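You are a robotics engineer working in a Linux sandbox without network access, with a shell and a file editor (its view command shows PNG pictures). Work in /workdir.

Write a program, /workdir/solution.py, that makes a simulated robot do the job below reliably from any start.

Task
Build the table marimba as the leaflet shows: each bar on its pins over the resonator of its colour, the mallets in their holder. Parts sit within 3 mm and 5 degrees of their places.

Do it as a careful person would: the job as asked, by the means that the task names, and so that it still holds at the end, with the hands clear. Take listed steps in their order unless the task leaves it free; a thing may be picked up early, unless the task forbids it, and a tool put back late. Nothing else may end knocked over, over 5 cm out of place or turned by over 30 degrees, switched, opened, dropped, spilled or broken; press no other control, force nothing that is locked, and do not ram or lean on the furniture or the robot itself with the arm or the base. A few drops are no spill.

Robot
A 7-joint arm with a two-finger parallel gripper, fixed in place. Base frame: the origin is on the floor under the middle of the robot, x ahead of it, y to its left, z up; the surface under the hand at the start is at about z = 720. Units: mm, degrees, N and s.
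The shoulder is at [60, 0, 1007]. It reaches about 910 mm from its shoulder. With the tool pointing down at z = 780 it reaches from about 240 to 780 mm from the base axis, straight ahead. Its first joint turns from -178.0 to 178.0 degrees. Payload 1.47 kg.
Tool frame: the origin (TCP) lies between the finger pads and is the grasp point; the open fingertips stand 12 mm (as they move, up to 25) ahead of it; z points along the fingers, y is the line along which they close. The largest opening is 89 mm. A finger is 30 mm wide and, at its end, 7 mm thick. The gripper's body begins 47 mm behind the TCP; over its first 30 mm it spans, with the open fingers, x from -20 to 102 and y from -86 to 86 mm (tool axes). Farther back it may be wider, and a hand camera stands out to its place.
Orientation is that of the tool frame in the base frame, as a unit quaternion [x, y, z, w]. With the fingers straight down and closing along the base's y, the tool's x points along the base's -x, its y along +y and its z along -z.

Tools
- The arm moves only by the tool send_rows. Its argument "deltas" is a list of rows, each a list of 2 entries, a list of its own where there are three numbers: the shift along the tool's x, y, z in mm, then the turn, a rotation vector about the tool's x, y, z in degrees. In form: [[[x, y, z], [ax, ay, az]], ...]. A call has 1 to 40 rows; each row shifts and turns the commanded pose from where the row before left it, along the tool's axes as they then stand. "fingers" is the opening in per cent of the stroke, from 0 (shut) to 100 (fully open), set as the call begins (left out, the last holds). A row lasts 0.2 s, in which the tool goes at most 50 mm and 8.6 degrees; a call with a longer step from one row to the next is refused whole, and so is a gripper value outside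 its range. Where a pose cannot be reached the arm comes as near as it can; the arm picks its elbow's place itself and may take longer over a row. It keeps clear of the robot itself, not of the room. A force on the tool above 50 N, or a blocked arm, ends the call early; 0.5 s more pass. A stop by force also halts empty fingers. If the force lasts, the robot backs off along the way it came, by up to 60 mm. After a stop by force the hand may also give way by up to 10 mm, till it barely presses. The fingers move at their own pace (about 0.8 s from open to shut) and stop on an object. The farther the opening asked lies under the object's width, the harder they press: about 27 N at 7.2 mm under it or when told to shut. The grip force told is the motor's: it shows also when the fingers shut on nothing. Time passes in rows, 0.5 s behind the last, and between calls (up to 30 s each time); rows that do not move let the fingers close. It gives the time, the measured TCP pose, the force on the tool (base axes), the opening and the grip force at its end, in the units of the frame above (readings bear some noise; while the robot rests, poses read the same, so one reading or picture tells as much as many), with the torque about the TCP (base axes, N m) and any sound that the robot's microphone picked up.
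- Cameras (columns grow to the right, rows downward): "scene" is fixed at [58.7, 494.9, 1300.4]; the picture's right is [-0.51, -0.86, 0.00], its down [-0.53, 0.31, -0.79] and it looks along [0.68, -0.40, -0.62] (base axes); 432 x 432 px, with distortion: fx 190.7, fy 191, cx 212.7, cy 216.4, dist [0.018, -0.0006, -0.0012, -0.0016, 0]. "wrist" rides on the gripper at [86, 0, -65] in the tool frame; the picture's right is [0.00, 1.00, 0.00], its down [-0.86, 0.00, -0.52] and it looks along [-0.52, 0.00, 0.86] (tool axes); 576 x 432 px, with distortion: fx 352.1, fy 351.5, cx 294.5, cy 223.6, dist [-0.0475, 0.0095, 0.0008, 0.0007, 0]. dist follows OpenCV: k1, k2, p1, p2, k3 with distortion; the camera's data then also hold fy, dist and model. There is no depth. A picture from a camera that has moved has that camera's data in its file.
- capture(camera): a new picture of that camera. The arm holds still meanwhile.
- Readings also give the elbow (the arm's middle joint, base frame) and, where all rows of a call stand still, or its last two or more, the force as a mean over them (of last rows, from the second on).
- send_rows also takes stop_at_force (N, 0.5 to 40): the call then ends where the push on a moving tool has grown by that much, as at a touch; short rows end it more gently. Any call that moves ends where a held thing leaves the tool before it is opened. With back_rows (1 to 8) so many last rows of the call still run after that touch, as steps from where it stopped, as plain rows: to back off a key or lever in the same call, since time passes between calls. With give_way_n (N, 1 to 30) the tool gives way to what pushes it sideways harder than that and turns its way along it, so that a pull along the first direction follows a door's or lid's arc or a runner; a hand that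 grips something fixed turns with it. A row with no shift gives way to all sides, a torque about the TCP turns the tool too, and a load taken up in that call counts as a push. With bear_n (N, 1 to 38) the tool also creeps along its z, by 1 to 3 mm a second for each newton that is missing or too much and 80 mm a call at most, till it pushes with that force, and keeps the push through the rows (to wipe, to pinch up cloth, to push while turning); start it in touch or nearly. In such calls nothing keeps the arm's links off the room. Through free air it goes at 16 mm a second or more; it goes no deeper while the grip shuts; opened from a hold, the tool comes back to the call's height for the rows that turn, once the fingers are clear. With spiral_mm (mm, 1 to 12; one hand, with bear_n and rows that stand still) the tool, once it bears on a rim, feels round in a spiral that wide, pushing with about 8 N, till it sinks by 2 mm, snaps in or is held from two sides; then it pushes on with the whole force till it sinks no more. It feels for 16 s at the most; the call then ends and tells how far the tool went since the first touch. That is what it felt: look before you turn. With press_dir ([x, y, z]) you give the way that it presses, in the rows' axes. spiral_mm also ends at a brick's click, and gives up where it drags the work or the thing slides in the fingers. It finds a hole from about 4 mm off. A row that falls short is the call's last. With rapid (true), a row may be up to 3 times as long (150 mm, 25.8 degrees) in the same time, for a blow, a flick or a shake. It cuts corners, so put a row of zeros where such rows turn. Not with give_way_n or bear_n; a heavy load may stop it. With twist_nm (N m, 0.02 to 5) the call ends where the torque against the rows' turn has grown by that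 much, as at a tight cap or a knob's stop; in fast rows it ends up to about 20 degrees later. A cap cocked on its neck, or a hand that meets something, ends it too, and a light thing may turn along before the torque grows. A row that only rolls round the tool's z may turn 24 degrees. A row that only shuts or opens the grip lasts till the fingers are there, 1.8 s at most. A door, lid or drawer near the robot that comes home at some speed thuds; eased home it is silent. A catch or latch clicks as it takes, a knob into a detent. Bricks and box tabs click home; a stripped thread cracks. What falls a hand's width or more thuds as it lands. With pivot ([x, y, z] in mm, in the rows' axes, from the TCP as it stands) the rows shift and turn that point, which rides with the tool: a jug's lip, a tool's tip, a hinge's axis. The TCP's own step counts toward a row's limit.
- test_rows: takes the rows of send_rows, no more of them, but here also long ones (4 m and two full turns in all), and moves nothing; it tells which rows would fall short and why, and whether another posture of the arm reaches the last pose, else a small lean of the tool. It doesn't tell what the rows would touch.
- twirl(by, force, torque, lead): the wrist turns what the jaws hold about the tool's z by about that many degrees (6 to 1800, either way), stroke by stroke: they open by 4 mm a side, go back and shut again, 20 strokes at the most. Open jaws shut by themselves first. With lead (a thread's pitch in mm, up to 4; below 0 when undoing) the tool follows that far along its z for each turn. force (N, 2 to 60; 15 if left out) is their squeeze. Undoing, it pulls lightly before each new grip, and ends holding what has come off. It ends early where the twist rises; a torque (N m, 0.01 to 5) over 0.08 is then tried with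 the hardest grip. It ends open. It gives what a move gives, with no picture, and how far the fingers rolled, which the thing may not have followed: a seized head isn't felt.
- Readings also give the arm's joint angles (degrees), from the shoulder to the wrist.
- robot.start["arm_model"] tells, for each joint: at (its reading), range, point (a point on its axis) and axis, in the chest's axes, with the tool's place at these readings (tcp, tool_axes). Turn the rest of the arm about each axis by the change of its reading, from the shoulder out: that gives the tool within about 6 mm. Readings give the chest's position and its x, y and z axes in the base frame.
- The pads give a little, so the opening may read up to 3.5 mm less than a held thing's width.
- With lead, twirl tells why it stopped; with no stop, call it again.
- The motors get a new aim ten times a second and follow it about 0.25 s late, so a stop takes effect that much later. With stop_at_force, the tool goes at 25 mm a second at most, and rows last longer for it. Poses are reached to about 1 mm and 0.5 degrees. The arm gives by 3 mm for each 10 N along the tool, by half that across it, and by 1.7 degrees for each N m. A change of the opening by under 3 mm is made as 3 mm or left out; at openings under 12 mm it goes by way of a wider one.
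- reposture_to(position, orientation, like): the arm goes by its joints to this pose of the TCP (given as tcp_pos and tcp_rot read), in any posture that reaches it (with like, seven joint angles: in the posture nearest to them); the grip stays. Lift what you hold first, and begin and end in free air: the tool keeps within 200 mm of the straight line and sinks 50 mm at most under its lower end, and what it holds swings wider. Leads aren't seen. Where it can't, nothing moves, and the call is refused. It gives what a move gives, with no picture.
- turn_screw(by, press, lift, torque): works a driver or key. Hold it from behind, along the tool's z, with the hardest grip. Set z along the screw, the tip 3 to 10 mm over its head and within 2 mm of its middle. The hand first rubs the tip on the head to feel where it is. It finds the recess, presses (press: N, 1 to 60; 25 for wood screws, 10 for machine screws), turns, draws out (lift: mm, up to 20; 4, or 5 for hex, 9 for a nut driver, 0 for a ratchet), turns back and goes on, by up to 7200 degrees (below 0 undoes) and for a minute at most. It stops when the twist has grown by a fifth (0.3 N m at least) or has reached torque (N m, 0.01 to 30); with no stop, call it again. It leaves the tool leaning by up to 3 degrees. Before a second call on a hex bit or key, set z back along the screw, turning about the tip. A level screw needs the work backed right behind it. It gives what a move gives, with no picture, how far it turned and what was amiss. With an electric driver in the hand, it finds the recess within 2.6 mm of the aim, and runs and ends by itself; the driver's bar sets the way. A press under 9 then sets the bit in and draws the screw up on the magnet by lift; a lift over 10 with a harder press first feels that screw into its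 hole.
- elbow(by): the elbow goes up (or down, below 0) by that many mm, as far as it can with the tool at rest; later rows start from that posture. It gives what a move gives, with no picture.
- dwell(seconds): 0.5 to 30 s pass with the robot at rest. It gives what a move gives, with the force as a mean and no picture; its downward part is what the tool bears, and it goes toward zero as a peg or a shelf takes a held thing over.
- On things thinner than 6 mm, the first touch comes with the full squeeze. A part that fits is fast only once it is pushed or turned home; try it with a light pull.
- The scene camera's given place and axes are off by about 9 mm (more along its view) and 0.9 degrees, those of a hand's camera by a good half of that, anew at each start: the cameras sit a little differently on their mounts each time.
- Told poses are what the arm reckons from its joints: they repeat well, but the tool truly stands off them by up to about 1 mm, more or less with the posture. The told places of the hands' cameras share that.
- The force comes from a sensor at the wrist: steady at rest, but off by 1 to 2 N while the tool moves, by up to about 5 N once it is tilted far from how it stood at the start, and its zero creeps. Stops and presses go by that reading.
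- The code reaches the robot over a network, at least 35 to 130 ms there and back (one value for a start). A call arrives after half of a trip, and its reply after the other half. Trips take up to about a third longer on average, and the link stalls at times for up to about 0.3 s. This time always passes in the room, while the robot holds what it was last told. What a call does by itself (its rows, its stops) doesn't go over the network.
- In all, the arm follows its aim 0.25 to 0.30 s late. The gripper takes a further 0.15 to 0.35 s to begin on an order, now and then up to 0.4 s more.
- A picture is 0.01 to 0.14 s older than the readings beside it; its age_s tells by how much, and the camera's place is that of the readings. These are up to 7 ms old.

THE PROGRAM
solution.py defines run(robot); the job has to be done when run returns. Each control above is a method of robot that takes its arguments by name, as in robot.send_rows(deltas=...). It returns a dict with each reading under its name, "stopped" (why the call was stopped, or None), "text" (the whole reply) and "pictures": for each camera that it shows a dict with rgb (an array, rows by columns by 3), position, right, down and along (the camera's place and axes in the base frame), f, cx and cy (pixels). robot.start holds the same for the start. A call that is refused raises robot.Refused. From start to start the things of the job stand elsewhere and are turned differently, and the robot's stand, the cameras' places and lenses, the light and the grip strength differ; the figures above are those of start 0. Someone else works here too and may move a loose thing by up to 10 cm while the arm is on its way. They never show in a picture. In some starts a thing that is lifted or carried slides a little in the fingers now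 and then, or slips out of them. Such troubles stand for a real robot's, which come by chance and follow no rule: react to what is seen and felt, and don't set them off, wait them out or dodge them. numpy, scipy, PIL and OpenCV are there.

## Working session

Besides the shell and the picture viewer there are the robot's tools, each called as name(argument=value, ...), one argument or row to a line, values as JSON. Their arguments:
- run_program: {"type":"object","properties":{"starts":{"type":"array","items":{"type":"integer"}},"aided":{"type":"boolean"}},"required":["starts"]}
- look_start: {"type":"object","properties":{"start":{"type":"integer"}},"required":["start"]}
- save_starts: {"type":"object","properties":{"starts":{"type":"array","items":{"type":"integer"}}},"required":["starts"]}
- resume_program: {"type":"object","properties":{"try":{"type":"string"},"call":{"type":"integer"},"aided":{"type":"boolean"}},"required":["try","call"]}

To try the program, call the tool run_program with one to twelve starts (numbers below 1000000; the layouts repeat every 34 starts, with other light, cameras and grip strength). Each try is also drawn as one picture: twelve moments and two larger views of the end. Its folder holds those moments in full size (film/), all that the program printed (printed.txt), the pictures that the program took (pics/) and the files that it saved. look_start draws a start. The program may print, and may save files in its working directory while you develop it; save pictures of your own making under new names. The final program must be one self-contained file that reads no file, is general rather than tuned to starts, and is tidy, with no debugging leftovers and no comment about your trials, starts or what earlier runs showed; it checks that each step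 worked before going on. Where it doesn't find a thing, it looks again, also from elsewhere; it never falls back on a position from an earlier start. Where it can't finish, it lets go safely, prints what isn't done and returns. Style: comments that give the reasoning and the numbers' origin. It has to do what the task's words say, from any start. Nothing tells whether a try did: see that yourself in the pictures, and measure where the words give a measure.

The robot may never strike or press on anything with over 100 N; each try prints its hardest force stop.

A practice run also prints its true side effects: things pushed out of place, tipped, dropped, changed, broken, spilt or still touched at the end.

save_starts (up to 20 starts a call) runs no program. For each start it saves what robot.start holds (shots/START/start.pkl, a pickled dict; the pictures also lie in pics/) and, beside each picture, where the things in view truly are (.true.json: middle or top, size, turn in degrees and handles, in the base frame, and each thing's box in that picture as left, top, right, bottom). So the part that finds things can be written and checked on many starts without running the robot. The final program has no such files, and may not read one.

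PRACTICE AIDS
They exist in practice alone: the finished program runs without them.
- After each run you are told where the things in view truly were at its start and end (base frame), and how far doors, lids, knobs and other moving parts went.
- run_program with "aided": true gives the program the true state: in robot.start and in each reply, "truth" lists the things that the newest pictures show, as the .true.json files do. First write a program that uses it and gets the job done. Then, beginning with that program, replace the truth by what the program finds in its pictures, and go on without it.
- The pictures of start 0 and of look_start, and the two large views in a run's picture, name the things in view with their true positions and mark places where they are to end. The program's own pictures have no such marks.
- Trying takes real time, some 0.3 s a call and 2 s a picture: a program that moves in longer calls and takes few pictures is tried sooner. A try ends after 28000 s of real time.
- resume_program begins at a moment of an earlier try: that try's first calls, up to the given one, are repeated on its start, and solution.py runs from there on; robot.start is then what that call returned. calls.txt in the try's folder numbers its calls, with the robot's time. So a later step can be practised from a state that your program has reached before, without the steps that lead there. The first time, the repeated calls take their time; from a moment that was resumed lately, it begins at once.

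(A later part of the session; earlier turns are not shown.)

```bash
cd /workdir; wc -l src/*.py; cat mk.sh build.sh; cat src/a_geometry.py src/b_shapes.py
```

```text
   156 src/a_geometry.py
   253 src/b_shapes.py
   333 src/c_seeing.py
   206 src/d_finding.py
   184 src/e_arm.py
   186 src/f_grips.py
   623 src/g_job.py
  1941 total
#!/bin/bash
cd /workdir; ./build.sh; cat marimba.py tmp/debug.py > solution.py; python -m pyflakes marimba.py 2>/dev/null; python -c "import marimba"
#!/bin/bash
cd /workdir; cat src/[a-z]_*.py > ${1:-marimba.py}
"""Builds the table marimba: resonators, front panel, pin rails, bars, mallets, in the leaflet's order.

Every part is a known solid. Colour says roughly where it is; fitting its edges to the wrist camera's
pictures says where it is to a few tenths of a millimetre, on the table, in the fingers and in its place.
Grips are chosen by trying the hand's shape against everything seen. Parts are lowered by feel.
Units are mm, degrees and N. A pose is a 4 x 4 matrix in the base frame unless said otherwise.
"""
import collections
import itertools

import cv2
import numpy as np
from scipy.spatial.transform import Rotation

# ---------------------------------------------------------------------------------------------- geometry

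X, Y, Z = np.eye(3)


def rot(vector):
    """The rotation matrix of a rotation vector in degrees."""
    return cv2.Rodrigues(np.radians(np.asarray(vector, float)))[0]


def rot_vector(matrix):
    return Rotation.from_matrix(matrix).as_rotvec(degrees=True)


def pose(place=(0, 0, 0), axes=np.eye(3)):
    matrix = np.eye(4)
    matrix[:3, :3], matrix[:3, 3] = axes, place
    return matrix


def turn(vector):
    return pose(axes=rot(vector))


def inverse(matrix):
    return pose(-matrix[:3, :3].T @ matrix[:3, 3], matrix[:3, :3].T)


def apply(matrix, points):
    """Carries points (n, 3) by one pose, or by each of a stack of poses."""
    return np.asarray(points, float) @ np.swapaxes(matrix[..., :3, :3], -1, -2) + (
        matrix[..., None, :3, 3] if matrix.ndim > 2 else matrix[:3, 3])


def nudge(matrix, shift, vector=(0, 0, 0)):
    """The pose shifted, and turned about its own origin, along the base's axes."""
    return pose(matrix[:3, 3] + shift, rot(vector) @ matrix[:3, :3])


def difference(start, end):
    """The shift and the turn, along the base's axes, that nudge start into end."""
    return end[:3, 3] - start[:3, 3], rot_vector(end[:3, :3] @ start[:3, :3].T)


def apart(one, other):
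    return tuple(np.linalg.norm(part) for part in difference(one, other))


def unit(vectors):
    return vectors / (np.linalg.norm(vectors, axis=-1, keepdims=True) + 1e-12)


def angle(one, other):
    return np.degrees(np.arccos(np.clip(unit(one) @ unit(other), -1, 1)))


class Boxes:
    """A set of oriented boxes: what hides things from the camera and what the hand may hit."""

    def __init__(self, middle, axes, half):
        self.middle, self.axes, self.half = middle, axes, half

    @staticmethod
    def of(spans):
        """From rows of (x0, x1, y0, y1, z0, z1)."""
        spans = np.array(spans, float).reshape(-1, 3, 2)
        return Boxes(spans.mean(2), np.tile(np.eye(3), (len(spans), 1, 1)), np.ptp(spans, axis=2) / 2)

    @staticmethod
    def join(sets):
        sets = [Boxes.of([])] + list(sets)
        return Boxes(*(np.concatenate([getattr(s, field) for s in sets]) for field in ("middle", "axes", "half")))

    def at(self, matrix):
        return Boxes(apply(matrix, self.middle), matrix[:3, :3] @ self.axes, self.half)

    def pick(self, which):
        return Boxes(self.middle[which], self.axes[which], self.half[which])

    def grown(self, by):
        return Boxes(self.middle, self.axes, self.half + by)

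    def lowest(self, poses):
        """The height of the lowest point, with the set carried to a pose or to each of many."""
        reach = (abs(poses[..., None, 2:3, :3] @ self.axes)[..., 0, :] * self.half).sum(-1)
        return (apply(poses, self.middle)[..., 2] - reach).min(-1)

    def tops_near(self, point, within):
        """The heights of the boxes that reach within so many mm of a point, seen from above."""
        span = np.einsum("mij,mj->mi", abs(self.axes), self.half)
        return (self.middle + span)[(abs(self.middle - point) < span + within)[:, :2].all(1), 2]

    def hide(self, eye, points):
        """Which points lie behind a box. Boxes are shrunk a little so that none hides its own surface."""
        if not len(points):
            return np.zeros(0, bool)
        rays = points - eye
        way = unit(rays.mean(0))
        to_box = self.middle - eye
        spread = np.arccos(np.clip(unit(rays) @ way, -1, 1)).max()
        size = np.arcsin(np.minimum(np.linalg.norm(self.half, axis=1) / np.linalg.norm(to_box, axis=1), 1))
        near = self.pick((np.arccos(np.clip(unit(to_box) @ way, -1, 1)) < spread + size) | (size > 1.5))
        origin = np.einsum("mi,mij->mj", eye - near.middle, near.axes)[:, None]
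        along = rays @ near.axes + 1e-9
        half = near.half[:, None] - 0.3
        one, other = (-half - origin) / along, (half - origin) / along
        enter, leave = np.minimum(one, other).max(2), np.maximum(one, other).min(2)
        return ((enter < leave) & (enter < 1) & (leave > 0)).any(0)

    def gaps(self, others, poses, far=25.0):
        """For this set carried to each of the poses, the least gap to the others (below 0: overlap).

        The gap is the widest one along the 15 separating axes of two boxes, so it never overstates.
        """
        poses = np.asarray(poses).reshape(-1, 4, 4)
        least = np.full(len(poses), float(far))
        middle = apply(poses, self.middle)
        radius = np.linalg.norm(self.half, axis=1)
        if not len(poses) or not len(others.middle):
            return least
        span = np.einsum("mij,mj->mi", abs(others.axes), others.half) + radius.max() + far
        others = others.pick(((others.middle + span > middle.min((0, 1))) &
                              (others.middle - span < middle.max((0, 1)))).all(1))
        local = np.einsum("nkmi,mij->nkmj", middle[:, :, None] - others.middle, others.axes)
        outside = np.linalg.norm(np.maximum(abs(local) - others.half, 0), axis=3)
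        n, k, m = np.nonzero(outside < radius[:, None] + far)
        t, a, b = local[n, k, m], others.half[m], self.half[k]
        r = np.swapaxes(others.axes[m], 1, 2) @ poses[n, :3, :3] @ self.axes[k]
        size = abs(r)
        gap = np.maximum((abs(t) - a - np.einsum("nij,nj->ni", size, b)).max(1),
                         (abs(np.einsum("ni,nij->nj", t, r)) - b - np.einsum("ni,nij->nj", a, size)).max(1))
        for i, j in itertools.product(range(3), repeat=2):
            i1, i2, j1, j2 = (i + 1) % 3, (i + 2) % 3, (j + 1) % 3, (j + 2) % 3
            length = np.hypot(r[:, i1, j], r[:, i2, j])
            cross = (abs(t[:, i2] * r[:, i1, j] - t[:, i1] * r[:, i2, j])
                     - a[:, i1] * size[:, i2, j] - a[:, i2] * size[:, i1, j]
                     - b[:, j1] * size[:, i, j2] - b[:, j2] * size[:, i, j1])
            gap = np.where(length > 0.01, np.maximum(gap, cross / np.maximum(length, 0.01)), gap)
        np.minimum.at(least, n, gap)
        return least


# ------------------------------------------------------------------------------------------------ shapes
# The kit's sizes are measured, by edge fits to pictures from many sides; they hold to about 0.2 mm.

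COLOURS = ["red", "orange", "yellow", "green", "teal", "blue", "purple"]    # the leaflet's order, left to right
PAINTS = COLOURS + ["rosewood", "mahogany", "pale", "felt", "black", "grey", "paper"]


class Shape:
    """A solid as the camera sees it (edges, painted spots) and as the hand meets it (boxes)."""

    def __init__(self, step):
        self.step = step        # spacing of the sample points on edges
        self.edges = []         # rows: point, tangent, the two faces' normals, 1 if it shows only as an outline
        self.spots = []         # rows: point, normal, index of the paint
        self.boxes = []
        self.droop = 0.0        # the slope of its z axis when it lies on its side, propped up by its thick end

    def line(self, start, end, one=Z, other=Z, outline=False):
        start, end = np.array(start, float), np.array(end, float)
        count = max(1, round(np.linalg.norm(end - start) / self.step))
        for share in (np.arange(count) + 1) / (count + 1):
            self.edges.append(np.r_[start + share * (end - start), unit(end - start), one, other, outline])

    def loop(self, corners, normal=Z):
        for start, end in zip(corners, np.roll(corners, -1, 0)):
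            self.line(start, end, normal, normal)

    def loft(self, rings, ends=(True, True), smooth=False):
        """The edges of a solid through rings of corners, given from the top down and anticlockwise."""
        rings = np.array(rings, float)
        ahead = np.roll(rings, -1, 1)
        sides = unit(np.cross(rings[1:] + ahead[1:] - rings[:-1] - ahead[:-1], (ahead - rings)[:-1]))
        faces = [np.tile(Z, (rings.shape[1], 1)), *sides, np.tile(-Z, (rings.shape[1], 1))]
        for level, corner in np.ndindex(rings.shape[:2]):
            last = level == len(rings) - 1
            if (level or ends[0]) and (not last or ends[1]):
                self.line(rings[level, corner], ahead[level, corner],
                          faces[level][corner], faces[level + 1][corner], smooth)
            if not last:
                self.line(rings[level, corner], rings[level + 1, corner],
                          sides[level, corner], sides[level, corner - 1], smooth)

    def block(self, x0, x1, y0, y1, z0, z1, foot=True):
        self.boxes.append((x0, x1, y0, y1, z0, z1))
        self.loft([oblong(x0, x1, y0, y1, z1), oblong(x0, x1, y0, y1, z0)], (True, foot))

    def paint(self, name, xs, ys, zs, normal=Z):
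        for point in itertools.product(xs, ys, zs):
            self.spots.append(np.r_[point, normal, PAINTS.index(name)])

    def paint_round(self, name, half, across, zs):
        """Spots on the four sides of a square tube."""
        for side in (1, -1):
            self.paint(name, [side * half], across, zs, side * X)
            self.paint(name, across, [side * half], zs, side * Y)

    def done(self):
        self.edges, self.spots = np.array(self.edges), np.array(self.spots).reshape(-1, 7)
        self.boxes = Boxes.of(self.boxes)
        self.corners = np.array(list(itertools.product(*zip(self.edges[:, :3].min(0), self.edges[:, :3].max(0)))))
        return self


def oblong(x0, x1, y0, y1, z):
    return np.array([(x0, y0, z), (x1, y0, z), (x1, y1, z), (x0, y1, z)], float)


def square(half, z, y=0):
    return oblong(-half, half, y - half, y + half, z)


def circle(radius, z, x=0, y=0, corners=12):
    way = np.arange(corners) * 2 * np.pi / corners
    return np.c_[x + radius * np.cos(way), y + radius * np.sin(way), np.full(corners, z)]


# The frame's origin is on the table, under its middle hole; x points away from the player and y to the left.
TABLE_Z = 720.0         # as the task says; the fit refines it
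TRAY_TOP, RACK_TOP, WALL_TOP, DOWEL_TOP, SLOT_FLOOR, HOLDER_TOP = 9.0, 124.0, 130.0, 141.0, 76.0, 87.0
PITCH = 45.0            # of holes, pins and bars
SLOT_X = -66.0
RAIL_X, RAIL_SLOPE = 40.0, 0.06     # the rails lie at x = +-(40 + 0.06 y)
RAIL_HOLE = 172.3
HOLDER_X, HOLDER_Y, HOLDER_DEPTH = 24.0, -197.0, 30.0


def frame_shape():
    shape = Shape(7)
    for side in (1, -1):
        inner, outer = side * 165.2, side * 178.8
        shape.boxes.append((-77.7, 77.7, *sorted((inner, outer)), 47, WALL_TOP))
        shape.loft([oblong(-77.7, 77.7, *sorted((inner, outer)), z) for z in (WALL_TOP, 47)], (True, False))
        slot = [(SLOT_X + dx, y, WALL_TOP) for dx, y in ((-3.8, inner), (-3.8, side * 170), (3.8, side * 170),
                                                         (3.8, inner))]
        for start, end in zip(slot, slot[1:]):
            shape.line(start, end)
        for x in (1, -1):
            shape.boxes.append((*sorted((x * 50, x * 78)), *sorted((inner, outer)), TRAY_TOP, 47))
            dowel = x * (RAIL_X + RAIL_SLOPE * side * 172)
            shape.boxes.append((dowel - 3.5, dowel + 3.5, side * 172 - 3.5, side * 172 + 3.5, WALL_TOP, DOWEL_TOP))
            shape.line((x * 24.95, 0, RACK_TOP), (x * 24.95, inner, RACK_TOP), Z, x * X)
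        shape.loop(circle(4.5, HOLDER_TOP, side * HOLDER_X, HOLDER_Y))
        shape.paint("mahogany", (-55, -15, 15, 70), [side * 172], [WALL_TOP])
        shape.paint("grey", (-30, 0), (side * 40, side * 90), [TRAY_TOP])
    for hole in range(-3, 4):
        shape.loop(square(13.6, RACK_TOP, hole * PITCH))
        shape.paint("mahogany", (-19, 19), [hole * PITCH], [RACK_TOP])
    shape.paint("mahogany", [0], np.arange(-2.5, 3) * PITCH, [RACK_TOP])
    shape.boxes += [(-25, 25, -165, 165, RACK_TOP - 7, RACK_TOP), (55, 63, -165, 165, 81, 100)]
    shape.block(-39.8, 39.8, -208, -178.8, 52, HOLDER_TOP)
    return shape.done()


def tray_boxes():
    """The table and the kit's tray, which holds the frame in corner blocks, about the frame's origin."""
    spans = [(-330, 480, -700, 700, -60, 0), (-230, 110, -450, 440, -10, TRAY_TOP),
             (-7, 37, 218, 427, 0, 39), (-7, 37, -392, -238, 0, 39), (-70, 30, -443, -417, 0, 39)]     # stands
    for x in (-88, -173):
        spans += [(x - 4, x + 4, 217, 425, 0, 16), (x - 4, x + 4, -394, -238, 0, 16)]    # ribs under the bars
    for x, y in itertools.product((1, -1), repeat=2):
        spans.append((*sorted((x * 64, x * 86)), *sorted((y * 164, y * 187)), 0, 19))    # corner blocks
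        spans.append((*sorted((-124 + x * 3.5, -124 + x * 10)), y * 125 - 16, y * 125 + 6, 0, 24))  # panel's clips
    return Boxes.of(spans)


COLLAR, TAPER = 13.5, 16.0


def resonator_shape(colour):
    """A square tube with a blunt point; the origin is in the middle of the collar's top, whose edges are bevelled."""
    length = 105 - 8 * COLOURS.index(colour)
    shape = Shape(4.5)
    shape.loft([square(15.7, 0), square(15.7, -COLLAR)])
    shape.loft([square(13, -COLLAR), square(13, TAPER - length), square(4, -length)], (False, True))
    shape.loop(square(10.25, 0))
    shape.boxes = [(-16, 16, -16, 16, -COLLAR, 0), (-13, 13, -13, 13, TAPER - length, -COLLAR),
                   (-8, 8, -8, 8, 7 - length, TAPER - length), (-4, 4, -4, 4, -length, 7 - length)]
    shape.paint(colour, (-13, 13), (-13, 0, 13), [0])
    shape.paint(colour, [0], (-13, 13), [0])
    shape.paint_round(colour, 16, (-11, 0, 11), [-COLLAR / 2])
    shape.paint_round("pale", 13, (-6, 6), np.linspace(-23, 20 - length, 3))
    shape.length, shape.ends = length, np.outer((-COLLAR, TAPER - length), Z)
    shape.droop = 3 / (length - COLLAR - TAPER)
    return shape.done()


def bar_shape(colour):
    """Lies along x; the origin is its middle."""
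    rank = COLOURS.index(colour)
    half, hole = 85.6 - 4.82 * rank, RAIL_X + RAIL_SLOPE * PITCH * (3 - rank)
    shape = Shape(6)
    shape.block(-half, half, -13.9, 13.9, -6, 6)
    for end, side in itertools.product((1, -1), repeat=2):
        shape.loop(circle(3.55, side * 6, end * hole, corners=10), side * Z)
        shape.line((end * 12.5, -14, side * 6), (end * 12.5, 14, side * 6), side * Z, side * Z)
        shape.paint(colour, [end * 7], (-8, 0, 8), [side * 6], side * Z)
        shape.paint(colour, [end * 7], [side * 14], [0], side * Y)
        shape.paint("rosewood", (end * 21, end * (half - 7)), (-8, 8), [side * 6], side * Z)
        shape.paint("rosewood", (end * 21, end * (half - 7)), [side * 14], [0], side * Y)
    shape.length, shape.ends = 2 * half, np.outer((hole, -hole), X)
    return shape.done()


PIN = 19.0      # how far a pin stands out of its rail


def rail_shape():
    """Lies along x; the origin is the middle of the wood."""
    shape = Shape(8)
    shape.block(-184, 184, -7, 7, -7, 7)
    shape.loop(oblong(-151, 151, -4, 4, 7.6))       # a strip of felt
    for end in (1, -1):
        shape.loop(circle(4.2, 7, end * RAIL_HOLE))
        shape.paint("pale", (end * 160, end * 180), [0], [7])
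        shape.paint("pale", np.arange(-160, 161, 40), [end * 7], [0], end * Y)
    for x in np.arange(-3, 4) * PITCH * RAIL_HOLE / 172:
        shape.loft([circle(2.05, z, x, corners=10) for z in (6 + PIN, 7.6)], smooth=True)
        shape.boxes.append((x - 1.4, x + 1.4, -1.4, 1.4, 7, 6 + PIN))
    shape.paint("felt", np.r_[np.arange(-3, 3) * PITCH + 15, np.arange(-3, 3) * PITCH + 30], [0], [7])
    shape.length, shape.ends = 368, np.outer((RAIL_HOLE, -RAIL_HOLE), X)
    return shape.done()


def panel_shape():
    """Stands along x on its long edge; the origin is its middle. Both faces bear the same inlay."""
    shape = Shape(8)
    shape.block(-168.9, 168.9, -3.05, 3.05, -24, 24)
    for side in (1, -1):
        shape.paint("pale", np.linspace(-160, 160, 12), [0], [side * 24], side * Z)
    shape.length, shape.ends = 338, np.outer((167, -167), X)
    return shape.done()


def mallet_shape():
    """A pointed 7 mm stick under a barrel-shaped head; the origin is the head's middle."""
    shape = Shape(9)
    shape.loft([circle(radius, z, corners=16) for radius, z in
                ((5.2, 11.5), (9.5, 10), (11.9, 6.2), (11.9, -6.5), (9.5, -10))], smooth=True)
    shape.loft([circle(radius, z, corners=16) for radius, z in ((3.5, -12), (3.5, -144.5), (1.5, -147))],
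               (False, True), smooth=True)
    shape.boxes = [(-8, 8, -8, 8, -10, 10), (-11, 11, -4.5, 4.5, -6.5, 6.5), (-4.5, 4.5, -11, 11, -6.5, 6.5),
                   (-2.4, 2.4, -2.4, 2.4, -147, -12)]
    shape.paint("black", (-5, 5), (-5, 5), [12])
    shape.paint_round("black", 11.5, [0], (-4, 4))
    shape.paint_round("pale", 3.5, [0], np.linspace(-30, -110, 4))
    shape.length, shape.ends, shape.droop = 159, np.zeros((1, 3)), 8.4 / 138
    return shape.done()


def leaflet_shape():
    """An A3 sheet on a stand; the origin is the middle of its lower edge and z runs up the sheet."""
    shape = Shape(12)
    shape.loop(np.array([(0, -210, 0), (0, 210, 0), (0, 210, 297), (0, -210, 297)]), -X)
    shape.paint("paper", [0], np.linspace(-200, 200, 15), (4, 75), -X)
    shape.paint("paper", [0], (-206, 206), np.linspace(20, 200, 6), -X)
    shape.boxes = [(0, 60, -212, 212, -5, 300)]
    return shape.done()


LEAFLET_LEAN = 28.5


FRAME, LEAFLET, TRAY, NOTHING = frame_shape(), leaflet_shape(), tray_boxes(), Boxes.of([])
BESIDE_TRAY = Boxes.of([(-330, 400, 465, 700, 0, 100), (-330, 400, -700, -460, 0, 100)])    # other things may lie here


def fingertip(opening):
    """How far the fingertips stand ahead of the TCP: they ride on 55 mm links, from 12 mm when open to 25."""
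    return np.sqrt(55 ** 2 - (opening / 2 - 9.04) ** 2) - 29.64


def finger_boxes(opening):
    """Each finger is a 7 mm plate with a narrower backing, a knuckle and a link (tool frame)."""
    tip, spans = fingertip(opening), []
    for side in (1, -1):
        for half, inner, outer, front, back in ((16, 0, 7, 2.5, 38), (13, 0, 7, 0, 2.5), (9, 7, 12.5, 10.5, 42),
                                                (14, 0, 21, 38, 58), (8, 10, 33, 48, 62), (8, 10, 43, 60, 90)):
            spans.append((-half, half, *sorted((side * (opening / 2 + inner), side * (opening / 2 + outer))),
                          tip - back, tip - front))
    return Boxes.of(spans)


# The palm, the wrist, the box on the palm's back and the camera on its bracket, which slants by 31 degrees.
PALM = Boxes.join([Boxes.of([(-30, 30, -57, 57, -90, -47), (-39, 39, -55, 55, -170, -90),
                             (-50, 50, -58, 58, -310, -170), (-62, -30, -19, 19, -128, -84)]),
                   Boxes.of([(-16, 16, -17, 17, -42, -8), (-78, -16, -8, 8, -37, -22)]).at(
                       pose((86.25, 0, -64.65), rot(-31.12 * Y)))])


def hand_boxes(opening):
    return Boxes.join([finger_boxes(opening), PALM])
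```

```bash
cd /workdir; cat src/e_arm.py src/f_grips.py
```

```text
# --------------------------------------------------------------------------------------------------- arm

STILL = [[0, 0, 0], [0, 0, 0]]


class Trouble(Exception):
    """A step did not work out. The job looks again and tries anew."""


def between(start, end, share):
    shift, vector = difference(start, end)
    return nudge(start, share * shift, share * vector)


def raised(matrix, height):
    return nudge(matrix, height * Z)


def rows_along(way):
    steps = [inverse(one) @ other for one, other in zip(way, way[1:])]
    return [[step[:3, 3].tolist(), rot_vector(step[:3, :3]).tolist()] for step in steps]


class Arm:
    """The arm's kinematics, the pose last commanded (aim) and the latest readings."""

    def __init__(self, robot):
        self.robot, self.reading = robot, robot.start
        model, chest = robot.start["arm_model"], np.array(robot.start["chest position"])
        self.zero, self.points, self.axes = np.array(model["at"]), model["point"] + chest, unit(np.array(model["axis"]))
        self.tip = pose(model["tcp"] + chest, Rotation.from_matrix(np.transpose(model["tool_axes"])).as_matrix())
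        # The model is good to 6 mm; near full stretch that is some 8 degrees of the elbow.
        self.limits = np.array(model["range"]) + np.outer((4, 4, 4, 9, 4, 4, 4), (1, -1))
        self.limits[1, 0] = -48     # leaning back farther, the arm folds up against its own stand
        self.limits[5, 0] = 18      # with the sixth joint near 0 the wrist is straight, and may flip over
        self.mount, self.miss, self.comparisons = MOUNT, np.zeros(3), []
        self.aim = self.tool

    @property
    def tool(self):
        return pose(self.reading["tcp_pos"] + self.miss, Rotation.from_quat(self.reading["tcp_rot"]).as_matrix())

    @property
    def joints(self):
        return np.array(self.reading["joint angles"], float)

    @property
    def opening(self):
        return self.reading["grip_width"]

    @property
    def wrench(self):
        return np.array([self.reading["force"], self.reading["torque"]], float)

    def compare(self, told):
        """Learns from the camera's told poses where its mount is, and by how much the tool misses what it is told.

        The one offset turns with the tool and the other does not, which tells them apart. They are up to 8 mm and
        0.7 mm, and each move ends some 0.45 mm off by chance.
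        """
        offset = (told @ inverse(MOUNT))[:3, 3] - (self.aim[:3, 3] - self.miss)
        self.comparisons.append(np.c_[self.aim[:3, :3], X, Y, offset])
        rows = np.vstack(self.comparisons + [np.c_[np.diag(0.45 / np.array((8, 8, 8, 0.7, 0.7))), np.zeros(5)]])
        offsets = np.linalg.lstsq(rows[:, :5], rows[:, 5], rcond=None)[0]
        self.aim = nudge(self.aim, np.r_[offsets[3:], 0] - self.miss)
        self.mount, self.miss = pose(offsets[:3]) @ MOUNT, np.r_[offsets[3:], 0]

    def chain(self, joints):
        """The tool's pose, and a point on each joint's axis and its direction, at these joint angles."""
        carried, points, axes = np.eye(4), [], []
        for point, axis, by in zip(self.points, self.axes, joints - self.zero):
            points.append(apply(carried, point))
            axes.append(carried[:3, :3] @ axis)
            turned = rot(by * axis)
            carried = carried @ pose(point - turned @ point, turned)
        return carried @ self.tip, np.array(points), np.array(axes)

    def solve(self, target, joints):
        """Joint angles near the given ones that reach a pose, or None. The third joint, the spare one, stays."""
        joints = np.array(joints, float)
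        for _ in range(30):
            tool, points, axes = self.chain(joints)
            shift, vector = difference(tool, target)
            error = np.r_[shift, 300 * np.radians(vector)]      # a turn counts as at a lever of 300 mm
            if np.linalg.norm(error) < 1:
                return joints
            jacobian = np.c_[np.cross(axes, tool[:3, 3] - points), 300 * axes].T * (1, 1, 0, 1, 1, 1, 1)
            step = np.degrees(jacobian.T @ np.linalg.solve(jacobian @ jacobian.T + 100 * np.eye(6), error))
            joints += step * min(1, 25 / abs(step).max())
        return None

    def allows(self, joints):
        return joints is not None and (joints > self.limits[:, 0]).all() and (joints < self.limits[:, 1]).all()

    def posture(self, path):
        """The joint angles at each pose of a path that the arm can follow with its elbow up, or None."""
        target = path[0]
        wrist = apply(target, -247 * Z) - self.points[0]        # the wrist's joints lie 247 mm behind the TCP
        if np.linalg.norm(wrist) > 720:
            return None
        for swing in (0, 35, -35):
            joints = np.array([np.degrees(np.arctan2(wrist[1], wrist[0])) - swing / 3, 10, swing, 90, 0, 70, 0])
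            roll = self.chain(joints)[0][:3, :3].T @ target[:3, :3]
            joints[6] = np.degrees(np.arctan2(roll[1, 0] - roll[0, 1], roll[0, 0] + roll[1, 1]))
            joints = self.solve(target, joints)
            if joints is None:
                return None
            joints[6] = (joints[6] + 180) % 360 - 180
            along = [joints]
            while self.allows(along[-1]) and len(along) < len(path):
                along.append(self.solve(path[len(along)], along[-1]))
            if self.allows(along[-1]):
                return np.array(along)
        return None

    def forearm(self, joints):
        """A box round the forearm, which is some 110 mm thick."""
        _, points, axes = self.chain(joints)
        return Boxes.of([(-55, 55, -60, 60, -330, 50)]).at(
            pose(points[5], np.c_[np.cross(axes[5], axes[4]), axes[5], axes[4]]))

    def send(self, rows, **options):
        try:
            self.reading = self.robot.send_rows(deltas=rows, **options)
        except self.robot.Refused as refusal:
            raise Trouble(f"a move was refused: {refusal}") from refusal
        return self.reading["stopped"]

    def slide(self, *targets, step=30.0, feel=None):
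        """Goes in straight lines through poses, step mm a row. Says whether it got through.

        With feel it ends where the force has grown by that many N.
        """
        way = [self.aim]
        for target in targets:
            far, turned = apart(way[-1], target)
            count, start = max(1, int(np.ceil(max(far / step, turned / 6) - 0.01))), way[-1]
            way += [between(start, target, share) for share in np.arange(1, count + 1) / count]
        if apart(*way[-2:])[0] > 16:        # after a sudden stop the arm would swing on by some mm
            way[-1:-1] = [between(*way[-2:], share) for share in (0.6, 0.87)]
        rows = rows_along(way)
        for first in range(0, len(rows), 40):
            if self.send(rows[first:first + 40], **({"stop_at_force": feel} if feel else {})):
                self.aim = self.tool
                if feel:        # a touch leaves the aim on the line, as far along as the tool got
                    line = way[-1][:3, 3] - way[0][:3, 3]
                    self.aim = between(way[0], way[-1], (self.tool[:3, 3] - way[0][:3, 3]) @ line / (line @ line))
                return False
        self.aim = targets[-1]
        return True

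    def press(self, seconds, **manner):
        """Bears straight down with 8 N, then eases off: the arm gives by 2.4 mm under that force."""
        stopped = self.send([STILL] * round(seconds / 0.2), bear_n=8, press_dir=(-Z @ self.aim[:3, :3]).tolist(), **manner)
        if not stopped:
            self.send(rows_along([self.aim, raised(self.aim, 2)]))
        self.aim = self.tool

    def draw_up(self, height):
        """Rises slowly and gives way sideways, so that a part leaves a close hole without jamming in it."""
        count = int(np.clip(height / 3, 1, 40))
        self.send(rows_along([raised(self.aim, up) for up in np.linspace(0, height, count + 1)]), give_way_n=2)
        self.aim = self.tool

    def swing(self, target, joints):
        """Goes to a pose by the joints."""
        try:
            self.reading = self.robot.reposture_to(position=(target[:3, 3] - self.miss).tolist(), like=joints.tolist(),
                                                   orientation=Rotation.from_matrix(target[:3, :3]).as_quat().tolist())
        except self.robot.Refused:
            return False
        self.aim = self.tool if self.reading["stopped"] else target
        return not self.reading["stopped"]

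    def close_gently(self):
        """Shuts the fingers and lets the hand centre itself on a part that cannot come to meet it."""
        self.send([STILL] * 9, fingers=0, give_way_n=1.5)
        self.aim = self.tool

    def fingers(self, opening):
        """Sets the opening in mm; the stroke is 89 mm, and the fingers end 0.4 mm short of what is asked."""
        self.send([STILL], fingers=float(np.clip((opening + 0.4) / 0.89, 0, 100)) if opening else 0)


# ------------------------------------------------------------------------------------------------- grips

STEEPEST = 66       # the tool's greatest tilt, in degrees: flatter, the hand meets the table
LOOK_BACK = 75      # how far back from a grip the camera looks at the part: it is then in the picture's middle
LIFT = 45           # takes a part out of the tray's deepest socket, 30 mm
HOVER = 12          # how high a part is held over what takes it, for a look
LET_GO = 6          # the fingers open by this much to let go: 3 mm a side fits between collars, 13 mm apart


def grips_on(shape, block, across, anchors, depths, least=50):
    """Grips on two opposite faces of a block of a shape (a row for Boxes.of), which close along axis across.

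    The fingertips pass each of the anchors by each of the depths, from all sides round that axis, and the
    pads must cover least square mm.
    Gives the width, the tool's poses in the part's frame and a cost that falls with the pads' hold.
    """
    block, closing = np.reshape(block, (3, 2)), np.eye(3)[across]
    width = np.ptp(block[across])
    square_on = np.c_[np.cross(closing, -Z), closing, -Z] if across < 2 else np.c_[Y, Z, X]
    turns = [square_on @ rot(tilt * Y) @ rot(flip * Z) for tilt in range(0, 360, 10) for flip in (0, 180)]
    offsets = lattice((-7, 0, 7), [0], np.array(depths) - fingertip(width))
    holds = (spread_over(anchors, turns)[:, None] @ spread_over(offsets, [np.eye(3)])).reshape(-1, 4, 4)
    face = lattice(*([0] if axis == across else np.arange(low + 1, high, 2) for axis, (low, high) in enumerate(block)))
    local = np.einsum("nki,nij->nkj", face - holds[:, None, :3, 3], holds[:, :3, :3]) - fingertip(width) * Z
    touched = (abs(local[..., 0]) < 15) & (local[..., 2] < 0) & (local[..., 2] > -30)
    area = 4.0 * touched.sum(1) + 1e-6
    lever = np.linalg.norm(4 * touched @ face / area[:, None] - shape.corners.mean(0), axis=1)
    cost = 250 / area + (lever / 60) ** 2 + 0.1 * np.tile(abs(offsets[:, 0]) > 0, len(holds) // len(offsets))
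    able = area > least
    able[able] = hand_boxes(width + 1).gaps(shape.boxes, holds[able], 1) > 0
    return width, holds[able], cost[able]


def grips(part):
    """The families of grips that can set a part in its place, and of those that can only move it elsewhere."""
    shape = part.shape
    if part.kind == "resonator":
        collar, tube = (-16, 16, -16, 16, -COLLAR, 0), (-13, 13, -13, 13, TAPER - shape.length, -COLLAR)
        along = np.outer(np.linspace(-32, TAPER + 4 - shape.length, 3), Z)
        # With no room beside it, the collar's 3 mm ledge can be pinched. The depths keep the fingertips 0.6 mm off
        # the tube as they come from 0, 10, 20, 30 and 40 degrees round it.
        pinch = grips_on(shape, collar, 2, [-COLLAR / 2 * Z], (-13.6, -15.7, -17.3, -18.4, -19), least=10)
        return ([grips_on(shape, collar, across, [-6 * Z], (0, 3, 6, 10)) for across in (0, 1)],
                [grips_on(shape, tube, across, along, (-7, 0, 6)) for across in (0, 1)] + [pinch])
    if part.kind == "bar":
        half = shape.length / 2
        return [grips_on(shape, (-half, half, -14, 14, -6, 6), 1, np.outer((0, -18, 18, -36, 36), X),
                         (-3.8, -1, 1, 3))], []
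    if part.kind == "rail":
        return [grips_on(shape, (-184, 184, -7, 7, -7, 7), 1, np.outer((0, -40, 40), X), (-3.4, -1.5, 1, 3.5))], []
    if part.kind == "panel":
        return [grips_on(shape, (-169, 169, -3, 3, -24, 24), 1, np.outer((0, -40, 40), X), (-6, 0))], []
    width, holds, cost = grips_on(shape, (-12, 12, -12, 12, -12, 12), 0, [0 * Z], (8, 14))
    rolls = range(0, 180, 30)           # a mallet's head is round
    holds, cost = np.concatenate([turn(roll * Z) @ holds for roll in rolls]), np.tile(cost, len(rolls))
    # To aim its point the camera has to see it: between the picture's top, 31 degrees up, and the head in the middle.
    point = apply(np.linalg.inv(holds @ MOUNT), [-147 * Z])[:, 0]
    in_sight = abs(np.degrees(np.arctan2(point[:, 1], point[:, 2])) + 13) < 17
    return [(width, holds[in_sight], cost[in_sight])], [(width, holds[~in_sight], cost[~in_sight])]


def seats(part, frame, side):
    """The poses in which a part is in its place, all alike to the eye. Of twins, side 1 is the farther one."""
    y = PITCH * (3 - COLOURS.index(part.colour)) if part.colour in COLOURS else 0
    place, yaw, symmetry = {
        "resonator": ((0, y, RACK_TOP + COLLAR), 0, 90),
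        "panel": ((SLOT_X, 0, SLOT_FLOOR + 24), 90, 180),
        "rail": ((side * RAIL_X, 0, WALL_TOP + 7), 90 - side * np.degrees(np.arctan(RAIL_SLOPE)), 180),
        "bar": ((0, y, WALL_TOP + 14 + 6), 0, 180),
        "mallet": ((side * HOLDER_X, HOLDER_Y, HOLDER_TOP - HOLDER_DEPTH + 147), 0, 30)}[part.kind]
    turns = [rot((yaw + more) * Z) @ rot(flip * X) for more in range(0, 360, symmetry)
             for flip in ((0, 180) if part.kind == "panel" else (0,))]
    return frame @ spread_over([place], turns)


def way_in(part):
    """How far a part goes down from where it first meets what takes it, to its seat."""
    return {"resonator": part.shape.length - COLLAR, "panel": WALL_TOP - SLOT_FLOOR, "rail": DOWEL_TOP - WALL_TOP,
            "bar": PIN, "mallet": HOLDER_DEPTH}[part.kind]


def tilts(poses):
    return np.degrees(np.arccos(np.clip(-poses[..., 2, 2], -1, 1)))


class Planner:
    """Chooses how to grip a part so that the hand is free where it takes it and where it puts it."""

    def __init__(self, arm, fixed, loose, unknown):
        self.arm, self.fixed, self.loose, self.unknown = arm, fixed, loose, unknown

    def crowding(self, paths, opening):
        """A cost for how near the hand comes to things along each path (n, k, 4, 4); infinite if too near.

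        The fingers go by feel, so at a price they may come close to fixed things. Loose things, which a
        touch topples, and the hand's bulk, which is less well known, get more room.
        """
        fingers = finger_boxes(opening)
        hand = Boxes.join([fingers.pick(fingers.middle[:, 2] > -15), fingers.pick(fingers.middle[:, 2] <= -15).grown(2),
                           PALM.grown(3)])
        gaps = np.full((2, len(paths)), 20.0)
        for k in range(paths.shape[1]):
            for gap, boxes in zip(gaps, (self.fixed, self.loose)):
                able = (gaps[0] > 0.3) & (gaps[1] > 2.5)
                gap[able] = np.minimum(gap[able], hand.gaps(boxes, paths[able, k], 20))
        able = (gaps[0] > 0.3) & (gaps[1] > 2.5)
        cost = np.full(len(paths), np.inf)
        cost[able] = (1.5 * np.exp((1.3 - gaps[0, able]) / 2) + 4 * (gaps[0, able] < 1.3) +
                      3 * np.exp((2.5 - gaps[1, able]) / 4) + 0.5 * (hand.gaps(self.unknown, paths[able, 0], 1) < 0))
        return cost

    def strain(self, path):
        """A cost for the arm's posture along a path; infinite if it cannot follow it or the forearm hits."""
        joints = self.arm.posture(path)
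        if joints is None or self.arm.forearm(joints[0]).gaps(Boxes.join([self.fixed, self.loose]), np.eye(4))[0] < 10:
            return np.inf
        spare = np.minimum(joints - self.arm.limits[:, 0], self.arm.limits[:, 1] - joints).min()
        bent_back = max(0.0, abs(joints[0, 4]) - 90)        # from there the hand can hardly be raised
        return np.exp(-spare / 8) + 0.3 * (joints[0, 6] / 170) ** 2 + abs(joints[0, 2]) / 70 + bent_back / 10

    def takings(self, at, width, holds):
        """For each grip on a part at a pose: its path (grip, way down, way up), its cost and the best opening."""
        tools = at @ holds
        paths = np.stack([tools @ pose(-back * Z) for back in (0, LOOK_BACK / 3, 2 * LOOK_BACK / 3, LOOK_BACK)] +
                         [pose(up * Z) @ tools for up in (LIFT / 2, LIFT)], 1)
        cost, openings = np.where(tilts(tools) < STEEPEST, (tilts(tools) / 40) ** 2, np.inf), np.full(len(holds), 14.0)
        able = np.isfinite(cost)
        cost[able] += self.crowding(paths[able][:, [0, 4, 5]], width) / 2
        able = np.isfinite(cost)
        # Seven millimetres a side forgive any error of sight; where room is short, half of that will do.
        wide, narrow = (self.crowding(paths[able, :4], width + more) / 2 for more in (14, 7))
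        cost[able] += np.minimum(wide, narrow + 0.5)
        openings[able] = np.where(wide < narrow + 0.5, 14, 7)
        return paths, cost, width + openings

    def puttings(self, goals, drops, rise, width, holds):
        """For each grip and each goal: the cost, and the least of the drops that leaves the fingers room."""
        tools = goals[None] @ holds[:, None]
        cost, drop = np.full(tools.shape[:2], np.inf), np.zeros(tools.shape[:2])
        able = tilts(tools) < STEEPEST
        for height in drops:
            paths = np.stack([pose(up * Z) @ tools[able] for up in (height, height + 25, rise)], 1)
            trial = np.full_like(cost, np.inf)
            trial[able] = self.crowding(paths, width + LET_GO) + (tilts(tools[able]) / 40) ** 2 + (height > 0) + height / 8
            drop[trial < cost] = height
            cost = np.minimum(cost, trial)
        return cost, drop

    def choose(self, at, families, places):
        """The cheapest Plan to bring a part from a pose (None: it is in the hand) to one of its Places, or None."""
        options, (goals, drops, rise, watch, _) = [], places
        for width, holds, cost in families:
            able = (tilts(goals[None] @ holds[:, None]) < STEEPEST).any(1)
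            holds, cost = holds[able], cost[able]
            paths, openings = [None] * len(holds), np.zeros(len(holds))
            if at is not None:
                paths, taking, openings = self.takings(at, width, holds)
                cost = cost + taking
            able = np.argsort(cost)[:min(400, np.isfinite(cost).sum())]
            putting, drop = self.puttings(goals, drops, rise, width, holds[able])
            for row, goal in zip(*np.nonzero(np.isfinite(putting))):
                k = able[row]
                options.append(Plan(cost[k] + putting[row, goal], width, openings[k], holds[k], paths[k], goals[goal],
                                    drop[row, goal]))
        best, strains = None, {}
        for plan in sorted(options, key=lambda option: option.cost)[:1500]:
            if best and plan.cost > best.cost - 0.1:
                break
            tool = plan.goal @ plan.hold
            cost = plan.cost + 3 * self.fixed.hide(apply(raised(tool, rise), MOUNT[:3, 3]), watch).any()
            for path in ([] if at is None else [plan.path[[0, 3, 5]]]) + [np.array([tool, raised(tool, rise)])]:
                key = np.r_[path[0, :3, 3] / 12, path[0, :3, :3].ravel() * 20].round().tobytes()    # near poses share it
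                if key not in strains and cost < np.inf:
                    strains[key] = self.strain(path)
                cost += strains.get(key, np.inf)
            if cost < (best.cost if best else np.inf):
                best = plan._replace(cost=cost)
        return best


Plan = collections.namedtuple("Plan", "cost width opening hold path goal drop")
# Where a part may go, the heights it may drop from, the height of the way in, points that the camera should
# see from there, and whether that is its seat.
Places = collections.namedtuple("Places", "goals drops rise watch final")
```

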